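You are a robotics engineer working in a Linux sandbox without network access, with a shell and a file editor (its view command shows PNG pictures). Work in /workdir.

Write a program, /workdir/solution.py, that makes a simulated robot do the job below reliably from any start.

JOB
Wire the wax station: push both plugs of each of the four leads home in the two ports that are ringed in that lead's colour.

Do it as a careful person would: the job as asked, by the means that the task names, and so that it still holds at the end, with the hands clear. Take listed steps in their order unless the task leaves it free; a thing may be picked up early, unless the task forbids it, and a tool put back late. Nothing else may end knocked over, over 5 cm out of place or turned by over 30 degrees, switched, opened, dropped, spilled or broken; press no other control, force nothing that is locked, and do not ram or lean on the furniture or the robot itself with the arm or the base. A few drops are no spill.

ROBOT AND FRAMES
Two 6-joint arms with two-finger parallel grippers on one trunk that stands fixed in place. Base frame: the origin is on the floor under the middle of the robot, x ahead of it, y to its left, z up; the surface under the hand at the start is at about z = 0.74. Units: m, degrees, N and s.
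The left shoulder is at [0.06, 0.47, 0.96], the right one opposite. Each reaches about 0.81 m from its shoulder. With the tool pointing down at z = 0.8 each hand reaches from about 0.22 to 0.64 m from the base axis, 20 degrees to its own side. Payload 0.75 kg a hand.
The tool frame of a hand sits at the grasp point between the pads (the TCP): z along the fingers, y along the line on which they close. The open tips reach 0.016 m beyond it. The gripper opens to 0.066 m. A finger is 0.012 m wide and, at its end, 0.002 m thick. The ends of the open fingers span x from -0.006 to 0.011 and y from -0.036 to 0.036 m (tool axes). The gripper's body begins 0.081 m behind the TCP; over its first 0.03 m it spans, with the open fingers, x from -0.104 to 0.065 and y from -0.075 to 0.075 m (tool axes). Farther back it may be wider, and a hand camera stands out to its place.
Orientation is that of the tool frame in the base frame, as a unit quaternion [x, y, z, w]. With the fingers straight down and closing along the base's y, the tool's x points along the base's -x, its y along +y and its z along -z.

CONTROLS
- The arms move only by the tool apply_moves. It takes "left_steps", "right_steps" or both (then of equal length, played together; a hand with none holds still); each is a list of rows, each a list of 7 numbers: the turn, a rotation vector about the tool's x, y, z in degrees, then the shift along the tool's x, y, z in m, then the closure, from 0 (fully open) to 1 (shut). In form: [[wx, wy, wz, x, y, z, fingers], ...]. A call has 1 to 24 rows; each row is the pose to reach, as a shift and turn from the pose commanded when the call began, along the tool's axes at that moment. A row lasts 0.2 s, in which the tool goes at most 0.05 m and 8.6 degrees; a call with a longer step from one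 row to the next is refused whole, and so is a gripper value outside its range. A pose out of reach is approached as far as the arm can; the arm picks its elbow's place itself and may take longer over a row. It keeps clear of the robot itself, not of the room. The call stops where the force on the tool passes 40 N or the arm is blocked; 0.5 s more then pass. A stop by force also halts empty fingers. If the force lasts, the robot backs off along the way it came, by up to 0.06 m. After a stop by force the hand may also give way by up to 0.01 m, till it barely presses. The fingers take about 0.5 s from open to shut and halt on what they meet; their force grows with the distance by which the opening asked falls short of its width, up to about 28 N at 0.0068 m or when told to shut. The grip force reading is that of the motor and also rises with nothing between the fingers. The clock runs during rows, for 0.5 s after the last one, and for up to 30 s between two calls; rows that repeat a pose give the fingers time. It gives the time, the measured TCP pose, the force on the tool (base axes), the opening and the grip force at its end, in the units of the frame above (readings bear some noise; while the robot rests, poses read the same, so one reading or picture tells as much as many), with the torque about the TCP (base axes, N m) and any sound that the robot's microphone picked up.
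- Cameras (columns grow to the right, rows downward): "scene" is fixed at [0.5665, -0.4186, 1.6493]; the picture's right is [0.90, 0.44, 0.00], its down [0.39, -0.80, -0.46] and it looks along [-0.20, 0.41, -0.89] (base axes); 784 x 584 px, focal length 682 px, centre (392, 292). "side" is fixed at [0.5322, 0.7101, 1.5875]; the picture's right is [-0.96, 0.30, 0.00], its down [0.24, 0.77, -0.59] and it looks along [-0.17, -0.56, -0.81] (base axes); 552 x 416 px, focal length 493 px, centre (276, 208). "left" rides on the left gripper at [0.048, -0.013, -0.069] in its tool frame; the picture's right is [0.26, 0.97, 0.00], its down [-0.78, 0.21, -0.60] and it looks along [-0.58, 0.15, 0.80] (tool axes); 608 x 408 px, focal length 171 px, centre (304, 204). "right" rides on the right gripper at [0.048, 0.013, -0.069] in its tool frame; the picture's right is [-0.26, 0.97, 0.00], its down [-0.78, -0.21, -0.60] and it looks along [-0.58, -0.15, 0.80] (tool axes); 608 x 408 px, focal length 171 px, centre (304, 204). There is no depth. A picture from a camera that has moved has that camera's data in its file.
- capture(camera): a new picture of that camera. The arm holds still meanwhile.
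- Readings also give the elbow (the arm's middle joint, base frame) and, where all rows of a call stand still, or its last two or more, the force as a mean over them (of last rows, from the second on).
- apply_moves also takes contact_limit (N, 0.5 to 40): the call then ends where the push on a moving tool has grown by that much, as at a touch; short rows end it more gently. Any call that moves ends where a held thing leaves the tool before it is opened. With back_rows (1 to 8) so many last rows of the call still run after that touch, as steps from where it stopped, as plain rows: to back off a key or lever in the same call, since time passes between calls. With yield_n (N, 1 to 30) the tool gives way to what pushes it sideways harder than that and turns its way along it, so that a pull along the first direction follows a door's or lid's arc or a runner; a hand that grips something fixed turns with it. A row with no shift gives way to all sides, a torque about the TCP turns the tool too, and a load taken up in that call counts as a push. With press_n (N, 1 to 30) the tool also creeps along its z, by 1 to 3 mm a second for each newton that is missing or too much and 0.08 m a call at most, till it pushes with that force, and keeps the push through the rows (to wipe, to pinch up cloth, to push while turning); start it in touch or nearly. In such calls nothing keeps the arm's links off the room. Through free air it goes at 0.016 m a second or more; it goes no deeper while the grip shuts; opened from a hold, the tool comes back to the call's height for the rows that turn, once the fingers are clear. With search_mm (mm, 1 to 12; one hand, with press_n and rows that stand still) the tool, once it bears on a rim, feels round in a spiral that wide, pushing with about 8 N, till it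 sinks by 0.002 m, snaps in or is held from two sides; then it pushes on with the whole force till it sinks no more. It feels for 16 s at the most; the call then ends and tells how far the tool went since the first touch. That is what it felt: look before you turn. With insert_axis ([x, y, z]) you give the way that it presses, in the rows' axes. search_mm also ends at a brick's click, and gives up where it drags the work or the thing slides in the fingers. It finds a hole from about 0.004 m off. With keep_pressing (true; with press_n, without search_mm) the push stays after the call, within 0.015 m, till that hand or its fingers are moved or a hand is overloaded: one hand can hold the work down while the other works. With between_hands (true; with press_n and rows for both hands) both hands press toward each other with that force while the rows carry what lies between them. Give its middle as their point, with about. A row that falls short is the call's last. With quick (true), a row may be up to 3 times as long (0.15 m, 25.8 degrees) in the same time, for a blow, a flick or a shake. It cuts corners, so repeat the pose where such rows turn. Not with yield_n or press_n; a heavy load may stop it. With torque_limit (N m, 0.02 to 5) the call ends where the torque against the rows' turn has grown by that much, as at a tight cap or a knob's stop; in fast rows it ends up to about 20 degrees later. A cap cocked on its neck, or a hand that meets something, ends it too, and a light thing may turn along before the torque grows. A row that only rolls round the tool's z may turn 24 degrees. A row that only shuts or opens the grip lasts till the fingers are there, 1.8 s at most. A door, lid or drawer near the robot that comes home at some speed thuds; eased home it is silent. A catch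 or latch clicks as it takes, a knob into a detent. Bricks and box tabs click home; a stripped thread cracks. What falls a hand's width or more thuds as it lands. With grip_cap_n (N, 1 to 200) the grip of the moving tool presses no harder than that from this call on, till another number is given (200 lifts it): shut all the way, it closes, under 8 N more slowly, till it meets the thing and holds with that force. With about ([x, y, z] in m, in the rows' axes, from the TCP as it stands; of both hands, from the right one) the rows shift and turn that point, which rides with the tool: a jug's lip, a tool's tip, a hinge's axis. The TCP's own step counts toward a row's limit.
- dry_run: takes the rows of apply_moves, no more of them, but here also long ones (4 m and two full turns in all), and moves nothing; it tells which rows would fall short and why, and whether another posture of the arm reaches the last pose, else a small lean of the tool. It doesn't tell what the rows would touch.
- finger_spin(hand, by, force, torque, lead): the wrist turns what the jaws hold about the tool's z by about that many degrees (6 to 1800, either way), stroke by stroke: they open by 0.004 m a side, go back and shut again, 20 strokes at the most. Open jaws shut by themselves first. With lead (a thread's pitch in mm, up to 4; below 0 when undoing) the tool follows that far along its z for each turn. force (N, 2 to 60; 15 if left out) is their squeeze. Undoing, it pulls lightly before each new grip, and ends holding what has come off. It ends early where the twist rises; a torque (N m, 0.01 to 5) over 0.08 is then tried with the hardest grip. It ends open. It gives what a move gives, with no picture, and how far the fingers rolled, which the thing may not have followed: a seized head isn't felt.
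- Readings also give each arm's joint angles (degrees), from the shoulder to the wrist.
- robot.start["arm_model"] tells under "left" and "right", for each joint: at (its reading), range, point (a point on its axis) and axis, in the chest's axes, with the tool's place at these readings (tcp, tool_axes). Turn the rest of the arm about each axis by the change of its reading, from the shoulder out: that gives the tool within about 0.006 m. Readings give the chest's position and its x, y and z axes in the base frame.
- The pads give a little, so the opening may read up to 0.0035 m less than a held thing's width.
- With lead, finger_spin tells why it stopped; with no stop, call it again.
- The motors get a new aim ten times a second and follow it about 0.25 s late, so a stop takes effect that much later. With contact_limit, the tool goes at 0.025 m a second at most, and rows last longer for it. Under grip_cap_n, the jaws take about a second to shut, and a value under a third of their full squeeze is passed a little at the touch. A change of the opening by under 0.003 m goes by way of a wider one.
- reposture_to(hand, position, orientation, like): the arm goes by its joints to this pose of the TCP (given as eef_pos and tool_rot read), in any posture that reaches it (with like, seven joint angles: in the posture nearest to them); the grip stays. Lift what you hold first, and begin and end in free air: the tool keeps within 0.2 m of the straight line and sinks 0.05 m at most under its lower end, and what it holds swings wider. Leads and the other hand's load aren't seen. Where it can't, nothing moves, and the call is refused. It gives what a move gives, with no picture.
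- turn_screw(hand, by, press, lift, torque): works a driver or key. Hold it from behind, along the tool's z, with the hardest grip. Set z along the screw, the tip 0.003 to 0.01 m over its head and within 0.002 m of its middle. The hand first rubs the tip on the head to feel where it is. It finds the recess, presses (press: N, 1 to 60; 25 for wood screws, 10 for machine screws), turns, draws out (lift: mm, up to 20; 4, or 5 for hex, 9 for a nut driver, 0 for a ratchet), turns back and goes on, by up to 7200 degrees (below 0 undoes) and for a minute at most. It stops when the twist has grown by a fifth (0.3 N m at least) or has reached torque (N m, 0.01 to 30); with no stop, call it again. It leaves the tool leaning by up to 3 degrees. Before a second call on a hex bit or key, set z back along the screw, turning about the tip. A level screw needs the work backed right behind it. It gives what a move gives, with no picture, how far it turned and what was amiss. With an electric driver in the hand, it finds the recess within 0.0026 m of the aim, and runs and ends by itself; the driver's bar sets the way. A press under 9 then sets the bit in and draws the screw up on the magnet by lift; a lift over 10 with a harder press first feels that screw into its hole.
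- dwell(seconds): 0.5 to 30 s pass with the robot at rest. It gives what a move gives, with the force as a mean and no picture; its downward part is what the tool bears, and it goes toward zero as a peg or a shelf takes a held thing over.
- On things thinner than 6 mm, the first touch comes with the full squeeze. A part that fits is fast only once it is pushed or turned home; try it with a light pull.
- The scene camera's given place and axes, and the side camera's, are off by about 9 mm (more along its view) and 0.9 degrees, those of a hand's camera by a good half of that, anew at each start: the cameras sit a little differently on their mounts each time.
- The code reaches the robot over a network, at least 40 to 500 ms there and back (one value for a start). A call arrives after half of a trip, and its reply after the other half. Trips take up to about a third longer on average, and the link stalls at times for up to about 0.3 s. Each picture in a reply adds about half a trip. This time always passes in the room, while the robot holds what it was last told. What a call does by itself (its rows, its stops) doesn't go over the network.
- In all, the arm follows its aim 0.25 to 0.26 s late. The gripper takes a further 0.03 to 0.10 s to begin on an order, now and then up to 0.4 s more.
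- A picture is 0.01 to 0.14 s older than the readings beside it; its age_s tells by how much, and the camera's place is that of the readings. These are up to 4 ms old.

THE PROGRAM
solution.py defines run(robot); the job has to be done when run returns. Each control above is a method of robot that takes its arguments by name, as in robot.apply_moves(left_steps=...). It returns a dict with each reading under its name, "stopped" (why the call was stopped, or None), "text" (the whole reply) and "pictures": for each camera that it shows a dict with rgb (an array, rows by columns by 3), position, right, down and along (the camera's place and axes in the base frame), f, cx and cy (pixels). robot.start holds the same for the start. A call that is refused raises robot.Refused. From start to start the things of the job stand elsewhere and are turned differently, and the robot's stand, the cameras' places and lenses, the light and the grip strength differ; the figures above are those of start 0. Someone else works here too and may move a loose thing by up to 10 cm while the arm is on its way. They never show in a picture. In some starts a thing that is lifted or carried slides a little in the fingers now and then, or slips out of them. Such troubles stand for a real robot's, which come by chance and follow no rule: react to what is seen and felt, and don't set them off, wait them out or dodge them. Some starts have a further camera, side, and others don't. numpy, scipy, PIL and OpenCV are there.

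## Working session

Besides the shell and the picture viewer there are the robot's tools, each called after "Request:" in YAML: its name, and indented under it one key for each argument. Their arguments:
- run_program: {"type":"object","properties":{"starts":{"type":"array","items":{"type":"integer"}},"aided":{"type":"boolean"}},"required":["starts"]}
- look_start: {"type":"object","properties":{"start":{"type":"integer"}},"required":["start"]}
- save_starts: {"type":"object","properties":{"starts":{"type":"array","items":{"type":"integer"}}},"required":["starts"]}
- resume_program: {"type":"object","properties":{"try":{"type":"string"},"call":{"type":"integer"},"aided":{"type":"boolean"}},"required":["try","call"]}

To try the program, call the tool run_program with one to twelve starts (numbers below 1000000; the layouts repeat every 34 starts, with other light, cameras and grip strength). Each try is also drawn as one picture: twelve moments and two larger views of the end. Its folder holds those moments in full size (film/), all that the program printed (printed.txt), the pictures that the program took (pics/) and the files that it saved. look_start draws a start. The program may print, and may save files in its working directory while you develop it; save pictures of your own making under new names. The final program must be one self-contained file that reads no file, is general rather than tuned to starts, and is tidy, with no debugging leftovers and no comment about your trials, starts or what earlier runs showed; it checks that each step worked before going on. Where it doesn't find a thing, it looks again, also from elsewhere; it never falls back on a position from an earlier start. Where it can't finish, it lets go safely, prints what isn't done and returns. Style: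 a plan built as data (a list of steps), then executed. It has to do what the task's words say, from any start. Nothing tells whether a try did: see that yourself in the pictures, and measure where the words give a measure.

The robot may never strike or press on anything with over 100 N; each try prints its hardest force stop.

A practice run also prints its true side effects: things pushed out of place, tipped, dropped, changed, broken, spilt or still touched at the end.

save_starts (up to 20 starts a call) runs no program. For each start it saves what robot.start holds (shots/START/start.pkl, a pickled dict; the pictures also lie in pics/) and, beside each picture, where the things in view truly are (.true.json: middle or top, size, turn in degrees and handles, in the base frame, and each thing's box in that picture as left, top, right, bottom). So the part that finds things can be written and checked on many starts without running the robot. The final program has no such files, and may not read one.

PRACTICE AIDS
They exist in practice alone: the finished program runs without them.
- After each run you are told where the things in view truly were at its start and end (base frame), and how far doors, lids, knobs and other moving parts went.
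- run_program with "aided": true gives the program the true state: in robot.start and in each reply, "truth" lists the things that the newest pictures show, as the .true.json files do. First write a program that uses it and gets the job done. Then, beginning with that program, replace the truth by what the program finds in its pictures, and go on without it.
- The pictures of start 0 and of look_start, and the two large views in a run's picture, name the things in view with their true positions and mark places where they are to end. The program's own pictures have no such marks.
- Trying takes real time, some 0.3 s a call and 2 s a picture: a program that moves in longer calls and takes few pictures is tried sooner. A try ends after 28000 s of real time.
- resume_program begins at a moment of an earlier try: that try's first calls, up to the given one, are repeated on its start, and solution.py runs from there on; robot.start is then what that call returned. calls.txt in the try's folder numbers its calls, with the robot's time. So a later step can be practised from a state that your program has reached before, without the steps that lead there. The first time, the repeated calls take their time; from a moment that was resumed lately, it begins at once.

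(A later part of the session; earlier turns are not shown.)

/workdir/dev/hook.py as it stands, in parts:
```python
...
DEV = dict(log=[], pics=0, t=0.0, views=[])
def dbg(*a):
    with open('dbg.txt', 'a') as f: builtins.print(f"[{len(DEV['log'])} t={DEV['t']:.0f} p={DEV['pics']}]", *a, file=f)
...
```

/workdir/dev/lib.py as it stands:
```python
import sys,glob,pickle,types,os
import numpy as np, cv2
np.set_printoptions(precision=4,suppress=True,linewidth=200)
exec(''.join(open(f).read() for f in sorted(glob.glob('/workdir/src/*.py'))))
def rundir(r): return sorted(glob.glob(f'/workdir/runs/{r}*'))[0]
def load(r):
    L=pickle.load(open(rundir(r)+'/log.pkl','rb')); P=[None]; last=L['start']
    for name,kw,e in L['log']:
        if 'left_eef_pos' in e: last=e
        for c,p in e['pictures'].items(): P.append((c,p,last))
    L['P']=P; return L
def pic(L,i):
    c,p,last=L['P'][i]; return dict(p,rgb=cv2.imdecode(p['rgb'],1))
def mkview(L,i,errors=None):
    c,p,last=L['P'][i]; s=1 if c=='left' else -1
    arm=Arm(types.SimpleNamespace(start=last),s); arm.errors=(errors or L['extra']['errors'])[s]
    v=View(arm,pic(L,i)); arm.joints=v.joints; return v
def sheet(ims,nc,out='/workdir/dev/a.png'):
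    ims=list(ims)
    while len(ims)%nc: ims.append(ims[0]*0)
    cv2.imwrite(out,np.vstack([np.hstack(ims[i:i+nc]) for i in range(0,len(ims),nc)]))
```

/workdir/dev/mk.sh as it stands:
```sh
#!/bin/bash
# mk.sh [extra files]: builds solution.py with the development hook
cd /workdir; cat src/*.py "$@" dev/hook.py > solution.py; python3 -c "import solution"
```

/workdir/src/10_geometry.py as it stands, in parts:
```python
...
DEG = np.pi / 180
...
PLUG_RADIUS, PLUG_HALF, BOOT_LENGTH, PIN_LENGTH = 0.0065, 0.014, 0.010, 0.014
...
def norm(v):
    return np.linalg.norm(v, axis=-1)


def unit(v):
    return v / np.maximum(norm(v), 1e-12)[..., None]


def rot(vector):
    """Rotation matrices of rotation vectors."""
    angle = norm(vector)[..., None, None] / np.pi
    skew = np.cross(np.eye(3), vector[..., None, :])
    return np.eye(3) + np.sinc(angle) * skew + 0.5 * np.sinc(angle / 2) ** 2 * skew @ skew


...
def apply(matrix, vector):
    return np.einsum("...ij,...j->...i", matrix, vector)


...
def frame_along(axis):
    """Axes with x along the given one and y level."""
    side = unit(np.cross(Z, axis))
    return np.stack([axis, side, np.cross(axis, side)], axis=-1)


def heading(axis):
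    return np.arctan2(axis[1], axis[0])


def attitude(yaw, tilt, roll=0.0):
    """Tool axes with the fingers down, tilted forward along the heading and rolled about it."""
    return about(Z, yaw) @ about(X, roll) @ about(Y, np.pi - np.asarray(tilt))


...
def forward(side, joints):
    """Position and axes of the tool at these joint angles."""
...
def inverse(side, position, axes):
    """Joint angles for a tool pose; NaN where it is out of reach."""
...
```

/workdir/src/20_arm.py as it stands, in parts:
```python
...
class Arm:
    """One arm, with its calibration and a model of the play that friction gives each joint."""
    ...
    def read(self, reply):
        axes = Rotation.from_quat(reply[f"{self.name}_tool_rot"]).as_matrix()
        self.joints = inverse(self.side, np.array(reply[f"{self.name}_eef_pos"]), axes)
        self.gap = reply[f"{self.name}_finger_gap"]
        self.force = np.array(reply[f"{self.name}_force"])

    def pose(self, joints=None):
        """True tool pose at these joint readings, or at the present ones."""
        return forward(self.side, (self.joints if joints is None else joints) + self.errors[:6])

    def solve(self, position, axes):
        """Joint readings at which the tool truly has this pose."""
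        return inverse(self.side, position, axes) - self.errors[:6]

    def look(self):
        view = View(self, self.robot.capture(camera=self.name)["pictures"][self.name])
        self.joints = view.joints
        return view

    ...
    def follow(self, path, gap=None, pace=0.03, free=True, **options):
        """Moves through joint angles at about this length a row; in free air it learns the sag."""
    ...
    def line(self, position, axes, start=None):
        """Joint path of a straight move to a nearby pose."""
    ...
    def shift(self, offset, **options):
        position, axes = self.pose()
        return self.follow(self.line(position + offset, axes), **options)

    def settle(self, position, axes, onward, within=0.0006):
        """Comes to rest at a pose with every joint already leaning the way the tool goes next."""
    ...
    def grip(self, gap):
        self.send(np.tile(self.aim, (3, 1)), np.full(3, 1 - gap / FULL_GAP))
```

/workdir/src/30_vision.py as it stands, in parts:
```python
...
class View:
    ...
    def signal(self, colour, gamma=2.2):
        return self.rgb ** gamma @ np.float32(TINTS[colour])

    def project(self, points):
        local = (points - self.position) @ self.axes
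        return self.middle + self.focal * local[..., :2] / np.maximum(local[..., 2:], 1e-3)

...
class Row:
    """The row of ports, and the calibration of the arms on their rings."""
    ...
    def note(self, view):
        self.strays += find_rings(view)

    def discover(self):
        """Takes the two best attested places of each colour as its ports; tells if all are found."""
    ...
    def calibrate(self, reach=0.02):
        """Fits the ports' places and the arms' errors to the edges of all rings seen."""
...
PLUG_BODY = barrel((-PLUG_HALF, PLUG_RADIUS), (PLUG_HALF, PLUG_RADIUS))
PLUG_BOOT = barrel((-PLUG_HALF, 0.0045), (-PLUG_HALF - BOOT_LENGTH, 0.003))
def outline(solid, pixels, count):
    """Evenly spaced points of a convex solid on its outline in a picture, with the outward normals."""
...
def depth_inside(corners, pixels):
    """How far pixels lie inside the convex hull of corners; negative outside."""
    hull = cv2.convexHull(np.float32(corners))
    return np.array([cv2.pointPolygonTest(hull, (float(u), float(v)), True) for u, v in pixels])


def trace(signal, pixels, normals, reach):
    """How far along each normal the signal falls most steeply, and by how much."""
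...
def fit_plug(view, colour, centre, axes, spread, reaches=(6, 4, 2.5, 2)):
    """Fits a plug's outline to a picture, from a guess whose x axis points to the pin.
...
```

View /workdir/dev/a.png

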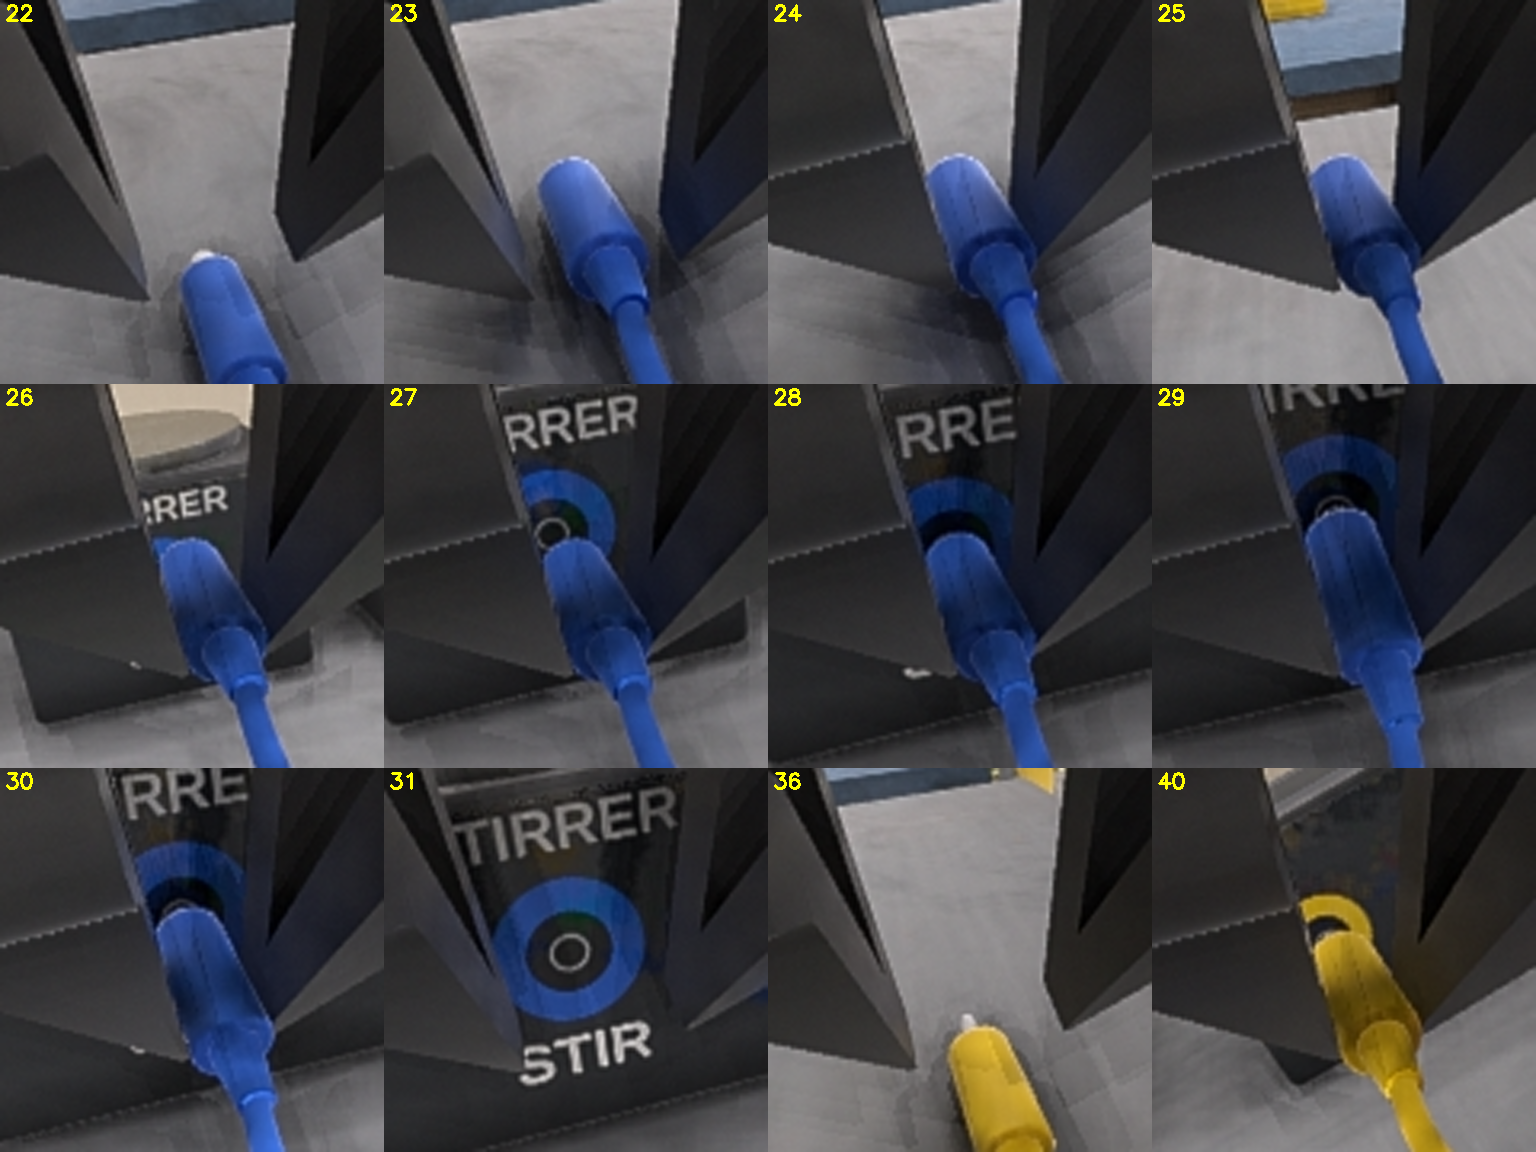

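```bash
cd /workdir; cat >> dev/lib.py <<'E'
def track(L):
    """commanded and measured joints after each move"""
    st=L['start']; cmd={}; out=[]
    def meas(e,h): return np.array(e[h+'_eef_pos']),Rotation.from_quat(e[h+'_tool_rot']).as_matrix()
    for h in ('left','right'): cmd[h]=meas(st,h)
    for i,(name,kw,e) in enumerate(L['log'],1):
        for h,s in (('left',1),('right',-1)):
            if name=='apply_moves' and h+'_steps' in kw:
                r=np.array(kw[h+'_steps'][-1]); p,R=cmd[h]; cmd[h]=(p+R@r[3:6],R@rot(r[:3]*DEG))
                out.append(dict(i=i,s=s,aim=inverse(s,*cmd[h]),q=inverse(s,*meas(e,h)),F=np.array(e[h+'_force']),T=np.array(e[h+'_torque']),n=len(kw[h+'_steps'])))
    return out
def jac(s,q):
    p,R=forward(s,q); P,Rs=forward(s,q+1e-6*np.eye(6)); return np.r_[(P-p).T,Rotation.from_matrix(Rs@R.T).as_rotvec().T]/1e-6
E
cat > dev/t2.py <<'E'
exec(open('/workdir/dev/lib.py').read())
L=load('008'); T=[t for t in track(L) if 64<=t['i']<=110]
A=[]
for t in T:
    J=jac(t['s'],t['q']); tau=J.T@np.r_[t['F'],t['T']]; tf=J[:3].T@t['F']; lag=(t['aim']-t['q'])/DEG; A.append(np.r_[lag,tau,tf])
    print(t['i'],lag.round(2),tau.round(2),tf.round(2))
A=np.array(A)
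for j in range(6):
    for o in (6,12):
        c=np.polyfit(A[:,j]*DEG,-A[:,o+j],1); print(j,o,c.round(2),np.std(np.polyval(c,A[:,j]*DEG)+A[:,o+j]).round(3))
E
python3 dev/t2.py
```

```text
65 [-0.37  0.21  0.03 -1.15 -0.26  0.81] [-0.32  0.19  1.75  0.24  0.84  0.02] [-0.31  0.24  1.8   0.24  0.87  0.  ]
66 [-0.41  0.17  0.89 -0.84 -0.23  0.5 ] [ 0.11 -0.53 -0.47 -0.05 -0.08  0.02] [ 0.16 -0.56 -0.5  -0.06 -0.14  0.  ]
67 [-0.42  0.27 -0.16 -1.22 -0.24  0.67] [-0.34  0.23  1.96  0.27  0.9   0.01] [-0.38  0.3   2.03  0.26  0.99  0.  ]
68 [-0.38  0.31 -0.26 -1.13 -0.1   0.43] [-0.27 -0.12  1.71  0.27  0.97  0.05] [-0.18 -0.17  1.65  0.22  0.87  0.  ]
69 [-0.37  0.42 -0.37 -1.25  0.19  0.73] [-0.35  0.49  2.32  0.27  1.07 -0.03] [-0.38  0.51  2.34  0.31  1.1   0.  ]
70 [-0.46  0.27 -0.34 -1.19 -0.03  0.53] [ 0.3  -0.58  2.02  0.4   0.98  0.05] [ 0.3  -0.52  2.08  0.36  1.06  0.  ]
71 [-0.48  0.45 -0.5  -1.03 -0.55  0.23] [ 0.28 -0.52  2.47  0.49  1.39  0.08] [ 0.45 -0.63  2.35  0.41  1.19  0.  ]
72 [-0.57  0.54 -0.73 -0.84 -0.49 -0.06] [-0.12 -0.27  3.69  0.6   1.88  0.1 ] [-0.03 -0.16  3.8   0.57  1.89  0.  ]
73 [-0.69  0.59 -0.87 -0.91 -0.5  -0.14] [-0.26 -1.06  3.82  0.58  2.18  0.1 ] [-0.17 -0.95  3.92  0.55  2.19  0.  ]
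74 [-0.85  0.52 -1.07 -0.74 -0.48 -0.37] [ 0.31 -0.72  4.09  0.73  2.12  0.12] [ 0.43 -0.63  4.17  0.68  2.1   0.  ]
76 [-0.97  0.35 -1.07 -0.91 -0.66 -0.22] [ 0.6  -0.24  4.87  0.9   2.36  0.1 ] [ 0.71 -0.22  4.89  0.84  2.31  0.  ]
77 [-1.03  0.41 -1.31 -1.1  -0.57 -0.06] [0.58 0.71 5.67 1.05 2.53 0.14] [0.72 0.8  5.77 0.98 2.51 0.  ]
78 [-1.24  0.43 -1.42 -1.11 -0.88 -0.31] [0.75 0.44 5.74 1.07 2.59 0.11] [0.84 0.53 5.83 1.01 2.61 0.  ]
79 [-1.28  0.37 -1.54 -1.28 -0.81 -0.26] [1.03 0.82 6.47 1.24 2.84 0.12] [1.14 0.86 6.52 1.16 2.83 0.  ]
80 [-1.45  0.15 -1.39 -2.04 -1.32  0.21] [1.08 0.75 6.9  1.37 3.09 0.14] [1.2  0.77 6.93 1.24 3.09 0.  ]
81 [-1.6  -1.16 -1.82 -1.82 -1.2  -0.07] [1.83 3.58 7.14 1.53 2.55 0.11] [2.06 3.41 6.97 1.42 2.27 0.  ]
82 [-1.66 -0.   -1.63 -1.93 -1.32 -0.28] [1.54 0.97 7.93 1.61 3.48 0.16] [1.66 1.05 8.01 1.47 3.51 0.  ]
83 [-1.66 -1.37 -1.78 -2.76 -1.39  0.65] [2.08 4.7  9.22 1.91 3.21 0.08] [2.15 4.61 9.14 1.76 3.17 0.  ]
85 [-1.46 -1.77 -0.93 -2.64 -1.7   0.28] [2.39 4.34 6.19 1.62 1.84 0.13] [2.66 3.94 5.79 1.36 1.46 0.  ]
86 [-1.31 -1.96 -0.6  -2.64 -1.66  0.14] [2.13 4.22 4.68 1.45 1.14 0.29] [2.55 3.97 4.43 1.14 0.76 0.  ]
87 [-1.08 -1.77 -0.09 -1.24 -0.37  0.16] [ 1.85  2.81  0.6   0.56 -0.76  0.07] [ 1.94  2.67  0.46  0.4  -0.84  0.  ]
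88 [-0.78 -1.91 -0.78 -2.34 -0.51  1.28] [0.79 4.57 4.29 0.92 0.86 0.05] [0.81 4.53 4.25 0.82 0.87 0.  ]
89 [-0.73 -1.89  0.29 -1.24 -0.12  0.49] [ 0.53  3.19  0.48  0.29 -0.69  0.01] [ 0.5   3.1   0.4   0.18 -0.66  0.  ]
90 [-0.67 -1.82  0.5  -1.29  0.15  0.42] [ 1.79  2.47 -1.23  0.21 -1.65  0.  ] [ 1.76  2.36 -1.34  0.1  -1.63  0.  ]
91 [-0.48 -1.82  0.55 -1.07  0.02  0.5 ] [ 1.01  2.67 -1.25  0.   -1.46 -0.06] [ 0.97  2.53 -1.4  -0.03 -1.5   0.  ]
93 [ 0.34 -1.59  0.64 -1.25  0.44  0.77] [ 0.37  2.68 -1.96 -0.18 -1.74 -0.02] [ 0.3   2.67 -1.97 -0.21 -1.66  0.  ]
94 [ 0.28 -1.67  0.81 -0.61  0.26  0.55] [ 0.05  2.75 -1.67 -0.22 -1.56 -0.08] [-0.08  2.71 -1.71 -0.23 -1.46  0.  ]
95 [ 0.3  -1.52  0.69 -0.7  -0.26  0.06] [-0.09  2.16 -0.63 -0.06 -0.76  0.01] [-0.05  2.12 -0.67 -0.07 -0.82  0.  ]
96 [ 0.17 -1.02  0.74 -1.22 -0.4   0.94] [ 0.02  0.73 -1.22 -0.17 -0.76 -0.01] [ 0.02  0.68 -1.27 -0.18 -0.78  0.  ]
97 [-0.42 -1.06  0.61 -0.77 -0.25  0.41] [ 0.42  0.38 -1.71 -0.22 -1.05 -0.04] [ 0.35  0.37 -1.71 -0.21 -0.99  0.  ]
98 [-0.21 -1.02  0.85 -1.46 -0.28  0.69] [ 0.25  0.79 -1.06 -0.14 -0.77 -0.02] [ 0.22  0.83 -1.02 -0.11 -0.74  0.  ]
99 [ 0.4  -0.96  0.66 -1.58 -0.01  1.24] [-0.06  1.11 -1.31 -0.21 -0.84 -0.02] [-0.06  1.07 -1.35 -0.2  -0.88  0.  ]
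100 [ 0.35 -0.98  0.78 -1.45 -0.31  1.22] [ 0.11  0.32 -0.95 -0.18 -0.59 -0.06] [ 0.03  0.32 -0.95 -0.14 -0.54  0.  ]
101 [ 0.29 -1.15  0.78 -0.71 -0.23  0.32] [ 0.48  1.02 -1.27 -0.18 -0.88 -0.05] [ 0.48  0.95 -1.34 -0.13 -0.97  0.  ]
102 [ 0.23 -1.1   0.49  0.01 -0.1  -0.27] [-0.15  0.85 -1.05 -0.16 -0.6   0.03] [-0.09  0.83 -1.08 -0.17 -0.67  0.  ]
103 [ 0.43 -0.95  0.44 -0.77  0.37  0.63] [ 0.21  0.76 -1.7  -0.2  -1.06  0.02] [ 0.2   0.8  -1.67 -0.22 -1.01  0.  ]
104 [ 0.33 -1.09  0.68 -1.13  0.18  0.87] [-0.04  0.61 -1.7  -0.29 -0.98 -0.03] [-0.11  0.64 -1.68 -0.27 -0.9   0.  ]
105 [-0.44  0.39 -0.27 -1.35  0.06  0.67] [-0.45  0.16  1.78  0.2   0.91  0.02] [-0.44  0.22  1.84  0.22  0.93  0.  ]
106 [-0.49  0.42 -0.34 -1.04 -0.39  0.32] [-0.17  0.25  2.19  0.31  1.04  0.  ] [-0.16  0.26  2.2   0.32  1.03  0.  ]
107 [-1.28  0.32 -0.64 -1.41 -0.26  0.13] [0.9  0.01 3.35 0.67 1.42 0.04] [0.91 0.08 3.41 0.65 1.47 0.  ]
108 [-2.1   0.13 -0.98 -1.95 -0.82  0.47] [2.77 0.75 5.68 1.37 2.09 0.11] [2.86 0.83 5.75 1.3  2.11 0.  ]
109 [-2.72 -0.01 -1.4  -2.71 -0.85  1.  ] [ 2.99  1.49  7.14  1.53  2.7  -0.01] [2.99 1.47 7.12 1.52 2.69 0.  ]
110 [-1.42 -1.44  0.48 -1.51 -0.04  0.82] [ 2.03  1.34 -0.92  0.15 -1.26 -0.06] [ 1.95  1.32 -0.95  0.16 -1.22  0.  ]
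0 6 [57.04 -0.02] 0.548
0 12 [60.89 -0.02] 0.556
1 6 [77.14 -0.43] 0.883
1 12 [72.92 -0.46] 0.858
2 6 [212.8  -1.2] 0.717
2 12 [213.44  -1.18] 0.693
3 6 [43.53  0.51] 0.445
3 12 [39.3   0.46] 0.418
4 6 [129.65   0.26] 1.042
4 12 [122.43   0.23] 1.08
5 6 [ 6.04 -0.08] 0.058
5 12 [0. 0.] 0.0
```

```bash
cd /workdir; cat > dev/exp2.py <<'E'


def go(arm, p, R, **kw):
    q = arm.solve(np.array(p), R); assert np.isfinite(q).all(); arm.follow(np.linspace(arm.joints, q, 20)[1:], **kw)
def prelude(robot):
    arms = {s: Arm(robot, s) for s in (1, -1)}; row = Row(arms)
    for s, arm in arms.items(): go(arm, [0.32, 0.45 * s, 1.02], attitude(0, 0))
    for s, arm in arms.items():
        for x, y, z, yaw, tilt in [(.36, .33, .90, -60, 10), (.36, .2, .86, 0, 5), (.38, .15, .89, -65, 25), (.38, .05, .89, 0, 20), (.44, .08, .84, 0, 25), (.36, .03, .87, 60, 10), (.43, .1, .88, 50, 30), (.43, .3, .88, -50, 30), (.40, .3, .88, 10, 22), (.44, .25, .84, 0, 25), (.32, .45, 1.02, 0, 0)]:
            go(arm, [x, y * s, z], attitude(yaw * s * DEG, tilt * DEG)); n = len(row.strays); row.note(arm.look())
    row.discover(); row.calibrate(0.06); row.calibrate()
    for p in row.ports: dbg(p.colour, p.position, heading(p.axis) / DEG, len(p.sightings))
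    for arm in arms.values(): dbg(arm.errors[:6] / DEG, arm.errors[6:9], arm.errors[9:] / DEG)
    DEV['extra'] = dict(errors={s: a.errors for s, a in arms.items()}, table=row.table, ports=[(p.colour, p.position, p.axis) for p in row.ports], plugs={})
    return arms, row
def true_plug(robot, colour, sign=1):
    robot.capture(camera='scene'); T = robot.truth; T = T['things'] if isinstance(T, dict) else T
    c = min((np.array(t['centre']) for t in T if t['name'] == colour + ' plug'), key=lambda c: sign * c[1])
    e = min((np.array(k) for t in T if t['name'] == colour + ' lead' for k in t['corners']), key=lambda k: norm(k - c))
    return c, unit((c - e) * [1, 1, 0])
GRIP = np.array([0.0025, 0, 0.0125]); TILT = 30 * DEG
def run(robot):
    arms, row = prelude(robot); arm = arms[-1]
    for colour in ('yellow', 'blue'):
        c, a = true_plug(robot, colour); c[2] = row.table + PLUG_RADIUS; F = frame_along(a); first = DEV['pics'] + 1
        for yaw, tilt, h in ((-90, 30, .05), (-90, 10, .03), (-45, 20, .03), (0, 20, .03), (0, 0, .02), (45, 20, .03), (90, 20, .03), (100, 0, .02), (-90, 0, .02)):
            R = attitude(yaw * DEG, tilt * DEG); go(arm, c + h * Z + 0.012 * attitude(yaw * DEG, 0)[:, 0] * -1 - R @ GRIP, R, gap=0.05); row.note(arm.look())
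        DEV['extra']['plugs'][colour] = (c, F, list(range(first, DEV['pics'] + 1)))
        arm.shift(0.05 * Z)
    for h, sp in ((0.05, 0.006), (0.018, 0.003)):
        R = attitude(heading(F[:, 0]), TILT); p = c + h * Z - R @ GRIP
        if h > 0.03: go(arm, p + 0.03 * Z, R, gap=0.024)
        arm.settle(p, R, -Z); v = arm.look()
        c, F, qual = fit_plug(v, colour, c, F, np.array([sp, sp, 0.0003, 0.02, 0.15]), (10, 6, 4, 2.5, 2)); dbg('plug', c, F[:, 0], qual, 'miss', (arm.pose()[0] - p) * 1000)
    R = attitude(heading(F[:, 0]), TILT); p = c - R @ GRIP + 0.002 * F[:, 0]
    arm.follow(arm.line(p - 0.004 * Z, R), pace=0.005, free=False); dbg('down', (arm.pose()[0] - p) * 1000, arm.force); arm.look()
    arm.grip(0); dbg('gap', arm.gap); P, R = arm.pose(); lc0, lF0 = R.T @ (c - P), R.T @ F; lc0[1] = 0; dbg('prior', lc0, lF0[:, 0])
    def inhand():
        v = arm.look(); P, R = arm.pose(); c, F, qual = fit_plug(v, colour, P + R @ lc0, R @ lF0, np.array([.001, .001, .0003, .06, .04]))
        dbg('inhand', R.T @ (c - P), (R.T @ F)[:, 0], qual); return R.T @ (c - P), R.T @ F
    inhand(); arm.shift(0.07 * Z); lc, lF = inhand()
    port = [p for p in row.ports if p.colour == colour][-1]
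    def at(depth, up=0, left=0):
        R = frame_along(port.axis) @ frame_along(apply(attitude(0, TILT), lF[:, 0])).T @ attitude(0, TILT)
        return port.position + (depth - PLUG_HALF) * port.axis + up * Z + left * Y - R @ lc, R
    go(arm, *at(-0.06, 0.03))
    def front():
        P, R = arm.pose(); return np.round((P + R @ (lc + PLUG_HALF * lF[:, 0]) - port.position) * 1000, 1)
    for up, left in [(0, 0), (-1, 0), (-2, 0), (-3, 0), (1, 0), (2, 0), (-1, 1), (-1, -1), (-1, 2), (-1, -2), (0, 1), (0, -1), (-2, 1), (-2, -1)]:
        arm.settle(*at(-0.02, up / 1000, left / 1000), port.axis); a = front(); out = []
        for d in (-0.012, -0.008, -0.005, -0.002):
            r = arm.follow(arm.line(*at(d, up / 1000, left / 1000)), pace=0.004, free=False); out += [front(), arm.force]
        dbg(up, left, a, *out, [l for l in r['text'].split('\n') if not l.startswith(('left', 'right', 'chest', 't:'))]); inhand()
        arm.follow(arm.line(*at(-0.025, up / 1000, left / 1000)), pace=0.006, free=False)
E
dev/mk.sh dev/exp2.py
```

```text
(no output)
```

Request:
run_program:
  starts: [0]
  aided: true

```text
start 0: the program ran to its end; ended at 438 s after 235 calls; force stops 0; side effects: blue lead b is still touched; picture: runs/009_start0/film.png
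truly, at the start (base frame, m): green lead middle [0.321, 0.029, 0.744]; green plug middle [0.278, 0.269, 0.746], turned -179.0 degrees; green plug middle [0.398, -0.204, 0.746], turned 14.0 degrees; red lead middle [0.345, 0.239, 0.744]; red plug middle [0.336, 0.484, 0.746], turned 180.0 degrees; red plug middle [0.38, -0.003, 0.746], turned 12.0 degrees; blue lead middle [0.399, -0.028, 0.742]; blue plug middle [0.376, 0.216, 0.746], turned -178.0 degrees; blue plug middle [0.423, -0.273, 0.746], turned 7.0 degrees; yellow lead middle [0.328, 0.042, 0.742]; yellow plug middle [0.357, 0.281, 0.746], turned 8.0 degrees; yellow plug middle [0.308, -0.197, 0.746], turned 155.0 degrees
truly, at the end (base frame, m): green lead middle [0.321, 0.029, 0.743]; green plug middle [0.276, 0.269, 0.747], turned 180.0 degrees; green plug middle [0.396, -0.205, 0.747], turned 16.0 degrees; red lead middle [0.345, 0.239, 0.743]; red plug middle [0.334, 0.484, 0.747], turned 1.0 degrees; red plug middle [0.377, -0.004, 0.747], turned -169.0 degrees; blue lead middle [0.386, -0.025, 0.75]; blue plug middle [0.377, 0.205, 0.747], turned 9.0 degrees; blue plug middle [0.473, -0.171, 0.785], turned -131.0 degrees; yellow lead middle [0.328, 0.042, 0.742]; yellow plug middle [0.357, 0.281, 0.747], turned 14.0 degrees; yellow plug middle [0.308, -0.197, 0.747], turned 157.0 degrees; duct tape middle [0.822, -0.38, 0.764], turned -76.0 degrees
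```

```bash
cd /workdir; cut -c1-260 runs/009_start0/dbg.txt
```

```text
[48 t=110 p=22] red [0.51   0.3545 0.7875] 0.3238947149304222 3
[48 t=110 p=22] yellow [0.5103 0.2943 0.7875] 0.34063120475475467 5
[48 t=110 p=22] yellow [0.511  0.1384 0.7877] 0.3474514701660534 7
[48 t=110 p=22] red [0.5115 0.0822 0.7877] 0.4688224527454882 6
[48 t=110 p=22] green [0.5118 0.0261 0.7877] 0.40434068126392864 4
[48 t=110 p=22] blue [ 0.5123 -0.0299  0.7876] 0.33016117741318335 5
[48 t=110 p=22] blue [ 0.5132 -0.1661  0.7876] 0.3834616149337777 8
[48 t=110 p=22] green [ 0.5142 -0.2964  0.7876] 0.4363387771846908 4
[48 t=110 p=22] [ 0.1404 -0.1992 -0.1788  1.1855  0.8918 -2.4614] [-0.0045 -0.0067 -0.0011] [-0.3849  0.0335  0.0343]
[48 t=110 p=22] [-0.1152 -0.2297 -0.2227  1.4555 -0.7099 -2.958 ] [-0.0047  0.0017  0.0025] [-0.5043 -0.2308 -0.1201]
[99 t=213 p=43] plug [ 0.4271 -0.2674  0.7521] [ 0.125  -0.9922 -0.0018] 0.7936507936507936 miss [ 0.4095 -0.7489  1.7111]
[104 t=221 p=44] plug [ 0.4274 -0.2652  0.752 ] [ 0.0907 -0.9959 -0.0057] 0.5932203389830508 miss [-0.0288 -0.8313 -0.5165]
[105 t=224 p=44] down [-0.0122  0.5352 -3.4171] [-5.7 -3.5  6.5]
[107 t=225 p=45] gap 0.0118
[107 t=225 p=45] prior [0.0019 0.     0.009 ] [-0.8637  0.0041  0.504 ]
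[108 t=225 p=46] inhand [0.0017 0.0005 0.0092] [-0.8429 -0.0095  0.538 ] 0.6727272727272727
[110 t=227 p=47] inhand [0.0017 0.0005 0.0092] [-0.842  -0.0104  0.5393] 0.5925925925925926
[121 t=251 p=47] 0 0 [-18.8  -0.6   0.3] [-12.9   0.6  -0. ] [-6.2 -4.4  2.7] [-10.    0.9  -0.3] [-7.2 -5.2  4.3] [-9.3  1.  -0.1] [-10.7  -5.3   5.6] [-8.6  1.3 -1.6] [-15.8  -9.    7.7] []
[122 t=251 p=48] inhand [0.0011 0.0004 0.0094] [-0.8743 -0.0133  0.4852] 0.5818181818181818
[128 t=262 p=48] -1 0 [-20.1  -0.1  -0.8] [-13.7   0.7  -1.5] [-5.7 -4.   1.8] [-11.4   0.6  -1.5] [-8.8 -4.7  2.1] [-9.7  0.9 -1.7] [-12.7  -8.1   7.8] [-8.9  1.2 -3.7] [-14.2  -7.2   7.3] []
[129 t=262 p=49] inhand [0.0002 0.0003 0.0097] [-0.9    -0.0291  0.4349] 0.7272727272727273
[135 t=272 p=49] -2 0 [-19.8  -0.5  -2. ] [-12.7   0.6  -2.2] [-5.9 -4.9  2.4] [-10.    0.6  -2.5] [-9.3 -5.1  5.7] [-9.2  1.  -3.8] [-12.3  -6.3   7.7] [-8.4  1.1 -5.5] [-13.1  -7.6   5.9] []
[136 t=272 p=50] inhand [0.0007 0.0003 0.0096] [-0.8957 -0.0406  0.4429] 0.5862068965517241
[142 t=283 p=50] -3 0 [-19.7  -0.6  -2.8] [-12.5   2.8  -2.9] [-4.5 -5.1  0.8] [-11.    0.8  -4.4] [-8.4 -5.8  3.5] [-10.2   0.9  -4.8] [-10.9  -7.9   3.8] [-8.7  0.8 -8. ] [-13.8  -8.3   5.9] []
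[143 t=283 p=51] inhand [0.0016 0.0002 0.0092] [-0.8697 -0.0408  0.4919] 0.2909090909090909
[149 t=294 p=51] 1 0 [-20.1   0.    0.6] [-13.3   0.5   1.2] [-5.2 -4.3  2.1] [-11.5   1.2   0.5] [-6.4 -5.5  2.1] [-11.5   1.9  -1.7] [-10.1  -6.    2.5] [-11.    4.   -3.2] [-12.4  -6.3   1.9] []
[150 t=294 p=52] inhand [0.0013 0.0005 0.0093] [-0.8682 -0.0473  0.4939] 0.32727272727272727
[157 t=307 p=52] 2 0 [-20.4   0.1   1.5] [-13.6  -0.5   2.3] [-5.4 -4.3  2. ] [-11.4   2.6   0.7] [-7.4 -5.3  1.9] [-11.5   4.7  -0.3] [-10.3  -4.8   4. ] [-11.1   5.3  -1.7] [-13.4  -5.6   3.4] []
[158 t=307 p=53] inhand [0.0014 0.0003 0.0093] [-0.8733 -0.0421  0.4853] 0.4
[166 t=322 p=53] -1 1 [-19.7   1.4  -1. ] [-13.7   0.2  -1.7] [-4.9 -2.9  2.6] [-11.2   1.5  -2.7] [-7.8 -4.8  3.9] [-10.5   2.9  -6.6] [-9.9 -6.5  3.4] [-9.5  0.7 -7.7] [-6.  -1.7 -7.2] []
[167 t=322 p=54] inhand [0.0015 0.0003 0.0092] [-0.8759 -0.0401  0.4809] 0.43636363636363634
[176 t=339 p=54] -1 -1 [-20.   -0.7  -1. ] [-12.2  -1.6  -1.2] [-3.4 -3.3  1.9] [-10.8   1.1  -4.5] [-5.3 -3.2  1.8] [-9.3  1.6 -6.1] [-4.3 -1.  -6.7] [-9.1  1.2 -6. ] [-7.5 -2.7 -7.4] []
[177 t=339 p=55] inhand [0.0014 0.0004 0.0093] [-0.8751 -0.0413  0.4822] 0.43636363636363634
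[186 t=357 p=55] -1 2 [-20.7   1.7  -1.2] [-12.4   1.8  -1.7] [-4.5 -3.2  1.1] [-11.6   3.   -2.2] [-8.2 -4.1  2.4] [-9.6  1.  -6. ] [-8.8 -5.4  1.4] [-8.9  1.  -6. ] [-14.8  -8.3   3.7] []
[187 t=357 p=56] inhand [0.0012 0.0003 0.0094] [-0.8813 -0.0527  0.4695] 0.5344827586206896
[195 t=372 p=56] -1 -2 [-20.   -2.3  -1.1] [-11.8  -2.   -1.5] [-4.6 -3.3  2.6] [-10.8   0.6  -3.2] [-4.3 -1.2  2.3] [-10.1   1.5  -4.6] [-8.6 -5.3  1.4] [-9.3  0.9 -5.3] [-13.5  -7.1   3.3] []
[196 t=372 p=57] inhand [0.0004 0.0003 0.0096] [-0.9202 -0.0249  0.3907] 0.8620689655172413
[205 t=389 p=57] 0 1 [-18.9   0.4   0.1] [-12.8   3.7  -0. ] [-5.2 -4.1  1.9] [-11.8   3.   -0.8] [-7.8 -4.2  3.5] [-11.4   3.6  -2.3] [-10.5  -6.    2.3] [-11.4   4.8  -4.3] [-13.3  -6.6   3.9] []
[206 t=389 p=58] inhand [0.0004 0.0003 0.0096] [-0.9197 -0.0293  0.3915] 0.7586206896551724
[215 t=406 p=58] 0 -1 [-20.2  -0.6   1.5] [-12.8  -1.5  -0.9] [-5.4 -3.4  1.9] [-11.2  -0.1  -2.6] [-5.8 -2.9  1.6] [-9.9  0.7 -4.5] [-9.2 -5.7  2.2] [-9.1  0.7 -4.3] [-11.5  -6.4   3.6] []
[216 t=406 p=59] inhand [0.0006 0.0004 0.0096] [-0.9102 -0.0195  0.4138] 0.7543859649122807
[225 t=423 p=59] -2 1 [-19.5   0.9  -2.3] [-12.9   2.4  -2.4] [-4.3 -3.3  1.7] [-10.4   0.8  -3.9] [-5.6 -4.5  2. ] [-9.2  0.8 -3.9] [-12.4  -7.7   6. ] [-9.   1.1 -4.7] [-13.   -7.1   5.2] []
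[226 t=423 p=60] inhand [0.0006 0.0003 0.0096] [-0.9122 -0.0266  0.4088] 0.8421052631578947
[233 t=436 p=60] -2 -1 [-20.1  -1.   -1.7] [-12.4  -0.3  -1.3] [-5.4 -3.8  1.2] [-10.1   0.7  -2.7] [-6.3 -3.8  1.4] [-9.3  1.  -3.6] [-9.5 -6.3  3.4] [-8.6  1.1 -3.7] [-13.7  -7.9   5.6] []
[234 t=436 p=61] inhand [0.0007 0.0003 0.0096] [-0.9025 -0.0263  0.4299] 0.8392857142857143
```

```bash
cd /workdir; cat >> dev/lib.py <<'E'
def overlay(v,c,F,half=45,sc=4,label='',draw=True):
    m=np.round(v.project(c)).astype(int); im=(v.rgb[:,:,::-1]*255).astype(np.uint8); im=cv2.copyMakeBorder(im,half,half,half,half,0)
    m=np.clip(m,0,[607,407]); im=cv2.resize(im[m[1]:m[1]+2*half,m[0]:m[0]+2*half],None,fx=sc,fy=sc,interpolation=cv2.INTER_CUBIC)
    for S in (PLUG_BODY,PLUG_BOOT) if draw else ():
        uv=v.project(c+S@F.T); h=cv2.convexHull(np.float32((uv-m+half+0.5)*sc-0.5))
        cv2.polylines(im,[np.int32(h*16)],True,(255,0,255),1,cv2.LINE_AA,4)
    im=im[::-1,::-1].copy(); cv2.putText(im,label,(5,20),0,0.6,(0,255,255),2); return im
E
cat > dev/t3.py <<'E'
exec(open('/workdir/dev/lib.py').read())
L=load('009'); ims=[]
for colour,(c,F,idx) in L['extra']['plugs'].items():
    c=c+[0.004,0.006,-0.003]
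    for i in idx:
        v=mkview(L,i); c1,F1,q=fit_plug(v,colour,c,F,np.array([.005,.005,.004,.02,.15]),(10,6,4,2.5,2,2)); print(i,c1,F1[:,0],round(q,2),(c1-v.position))
        if len(ims)<20: ims.append(overlay(v,c1,F1,50,3.2 and 3,str(i),i%2))
sheet(ims,5)
E
python3 dev/t3.py
```

```text
24 [ 0.3111 -0.1938  0.7463] [ 0.0453 -0.999  -0.0024] 1.0 [-0.0139 -0.063  -0.1045]
25 [ 0.311  -0.1936  0.7459] [ 0.0457 -0.999  -0.0007] 1.0 [-0.0104 -0.0376 -0.1094]
26 [ 0.3119 -0.1934  0.7468] [ 0.0476 -0.9989 -0.0001] 1.0 [ 0.0309 -0.0415 -0.094 ]
27 [ 0.312  -0.1927  0.7468] [ 0.0448 -0.999   0.0015] 1.0 [ 0.0559 -0.0086 -0.0987]
28 [ 0.3117 -0.193   0.7464] [ 0.0449 -0.999   0.0013] 1.0 [ 0.0337 -0.0108 -0.1052]
29 [ 0.3117 -0.1921  0.7466] [ 0.0469 -0.9989  0.0021] 0.91 [ 0.0517  0.0317 -0.0981]
30 [ 0.3113 -0.1919  0.7467] [ 0.0462 -0.9989  0.0037] 0.95 [ 0.0182  0.0576 -0.0961]
31 [ 0.3112 -0.1923  0.7463] [ 0.0463 -0.9989  0.0019] 0.95 [ 0.01    0.0372 -0.1054]
32 [ 0.3111 -0.1931  0.7467] [ 0.0477 -0.9989  0.    ] 1.0 [-0.0117 -0.0235 -0.1078]
34 [ 0.4272 -0.2716  0.7469] [ 0.1014 -0.9948 -0.0026] 1.0 [-0.0111 -0.0612 -0.1004]
35 [ 0.4272 -0.271   0.7469] [ 0.1032 -0.9947 -0.0002] 1.0 [-0.0079 -0.0393 -0.1049]
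36 [ 0.4278 -0.2712  0.7471] [ 0.1025 -0.9947 -0.0016] 1.0 [ 0.0314 -0.0447 -0.0972]
37 [ 0.4282 -0.2705  0.7471] [ 0.1039 -0.9946  0.0009] 1.0 [ 0.0597 -0.0123 -0.0966]
38 [ 0.4276 -0.2705  0.747 ] [ 0.1018 -0.9948  0.001 ] 1.0 [ 0.0334 -0.0103 -0.1028]
39 [ 0.4285 -0.2694  0.7465] [ 0.1027 -0.9947  0.0018] 0.9 [ 0.0528  0.0312 -0.0984]
40 [ 0.4275 -0.2699  0.7472] [ 0.1035 -0.9946  0.0042] 0.92 [ 0.0197  0.057  -0.0937]
41 [ 0.4273 -0.2697  0.7465] [ 0.1022 -0.9948  0.0019] 0.9 [ 0.0114  0.036  -0.1067]
42 [ 0.427  -0.2712  0.7466] [ 0.1016 -0.9948  0.0006] 1.0 [-0.0098 -0.0256 -0.1073]
```

View /workdir/dev/a.png

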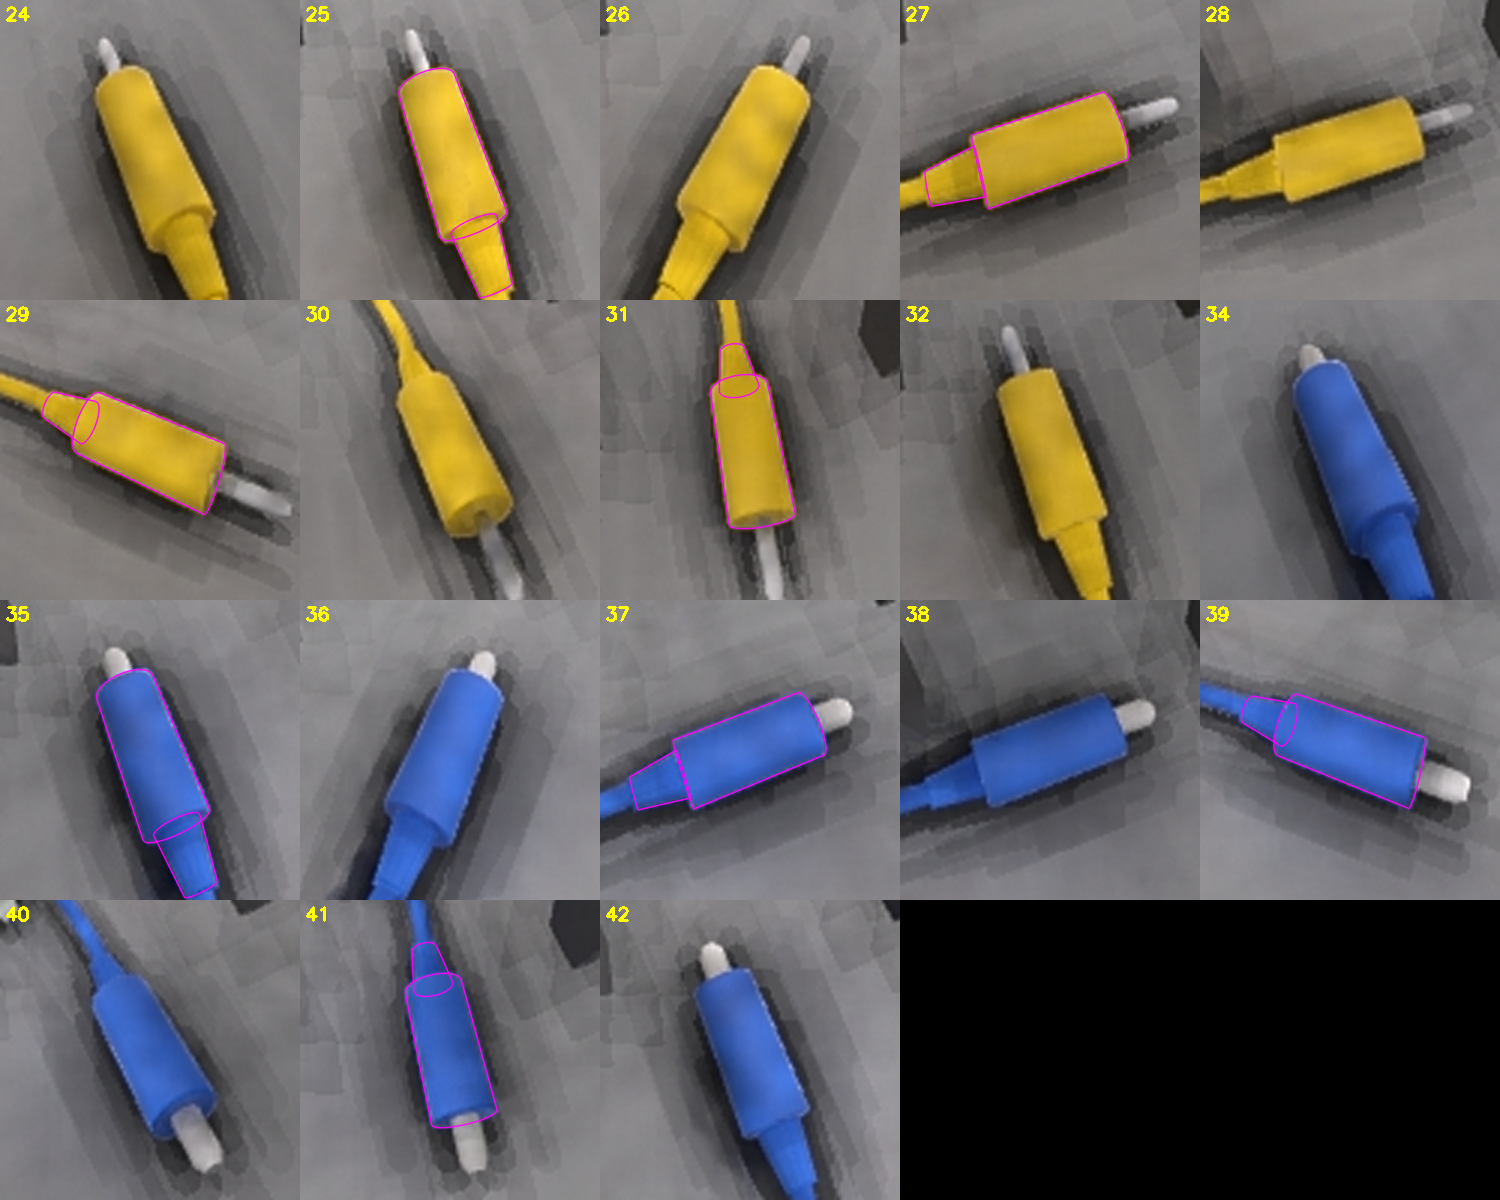

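```bash
cd /workdir; cat > dev/t4.py <<'E'
exec(open('/workdir/dev/lib.py').read())
L=load('009')
for gamma in (1.0,1.4,2.2):
  for colour,(c,F,idx) in L['extra']['plugs'].items():
    c=c+[0.004,0.004,-0.005]; O=[]
    for i in idx:
        v=mkview(L,i); c1,F1,q=fit_plug(v,colour,c,F,np.array([.005,.005,.004,.02,.15]),(10,6,4,2.5,2,2))
        show=lambda P:v.project(c1+P@F1.T)
        P,N=outline(PLUG_BODY,show(PLUG_BODY),100); k=depth_inside(show(PLUG_BOOT),show(P))<-2; P,N=P[k],N[k]
        off,st=trace(v.signal(colour,gamma),show(P),N,2); O.append((v,P,N,show(P)+off[:,None]*N))
    for free in ((0,0,1),(1,1,0),(1,1,1)):
        def res(x):
            s=x[5:]*free; Fx=F1@rot(np.r_[0,x[3:5]]); return np.concatenate([((E-v.project(c1+x[:3]+(P*[1+s[0],1+s[1],1+s[1]])@Fx.T))*N).sum(1)-s[2] for v,P,N,E in O])
        r=least_squares(res,np.zeros(8),loss='soft_l1',f_scale=0.3,x_scale='jac'); x=r.x
        print(gamma,colour,c1+x[:3],'len',round(28*(1+x[5]),2),'dia',round(13*(1+x[6]),2),'px',round(x[7],2),'rms',r.fun.std().round(3))
E
python3 dev/t4.py
```

```text
1.0 yellow [ 0.3112 -0.1926  0.748 ] len 28.0 dia 13.0 px -0.23 rms 665.151
1.0 yellow [ 0.3112 -0.1928  0.748 ] len 27.48 dia 12.76 px 0.0 rms 665.15
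1.0 yellow [ 0.3112 -0.1927  0.7479] len 27.0 dia 11.88 px 0.78 rms 665.136
1.0 blue [ 0.4272 -0.2702  0.7486] len 393.67 dia 13.0 px -0.23 rms 0.45
1.0 blue [ 0.4272 -0.2704  0.7486] len 27.28 dia 12.79 px 0.0 rms 0.428
1.0 blue [ 0.4272 -0.2705  0.7487] len 27.62 dia 13.48 px -0.62 rms 0.418
1.4 yellow [ 0.3112 -0.1926  0.748 ] len 475.12 dia 13.0 px -0.18 rms 404.426
1.4 yellow [ 0.3112 -0.1927  0.748 ] len 27.52 dia 12.82 px 0.0 rms 404.427
1.4 yellow [ 0.3112 -0.1927  0.748 ] len 27.3 dia 12.43 px 0.35 rms 404.424
1.4 blue [ 0.4272 -0.2702  0.7487] len 139.72 dia 13.0 px -0.19 rms 0.458
1.4 blue [ 0.4272 -0.2704  0.7487] len 27.34 dia 12.82 px 0.0 rms 0.438
1.4 blue [ 0.4273 -0.2705  0.7487] len 27.73 dia 13.61 px -0.71 rms 0.426
2.2 yellow [ 0.3112 -0.1926  0.748 ] len 112.0 dia 13.0 px -0.2 rms 0.42
2.2 yellow [ 0.3112 -0.1928  0.748 ] len 27.55 dia 12.8 px 0.0 rms 0.411
2.2 yellow [ 0.3112 -0.1928  0.748 ] len 27.53 dia 12.75 px 0.05 rms 0.412
2.2 blue [ 0.4273 -0.2704  0.7487] len 29.74 dia 13.0 px -0.22 rms 1135.895
2.2 blue [ 0.4273 -0.2705  0.7487] len 27.5 dia 12.79 px 0.0 rms 1135.897
2.2 blue [ 0.4273 -0.2705  0.7487] len 27.76 dia 13.36 px -0.52 rms 1135.909
```

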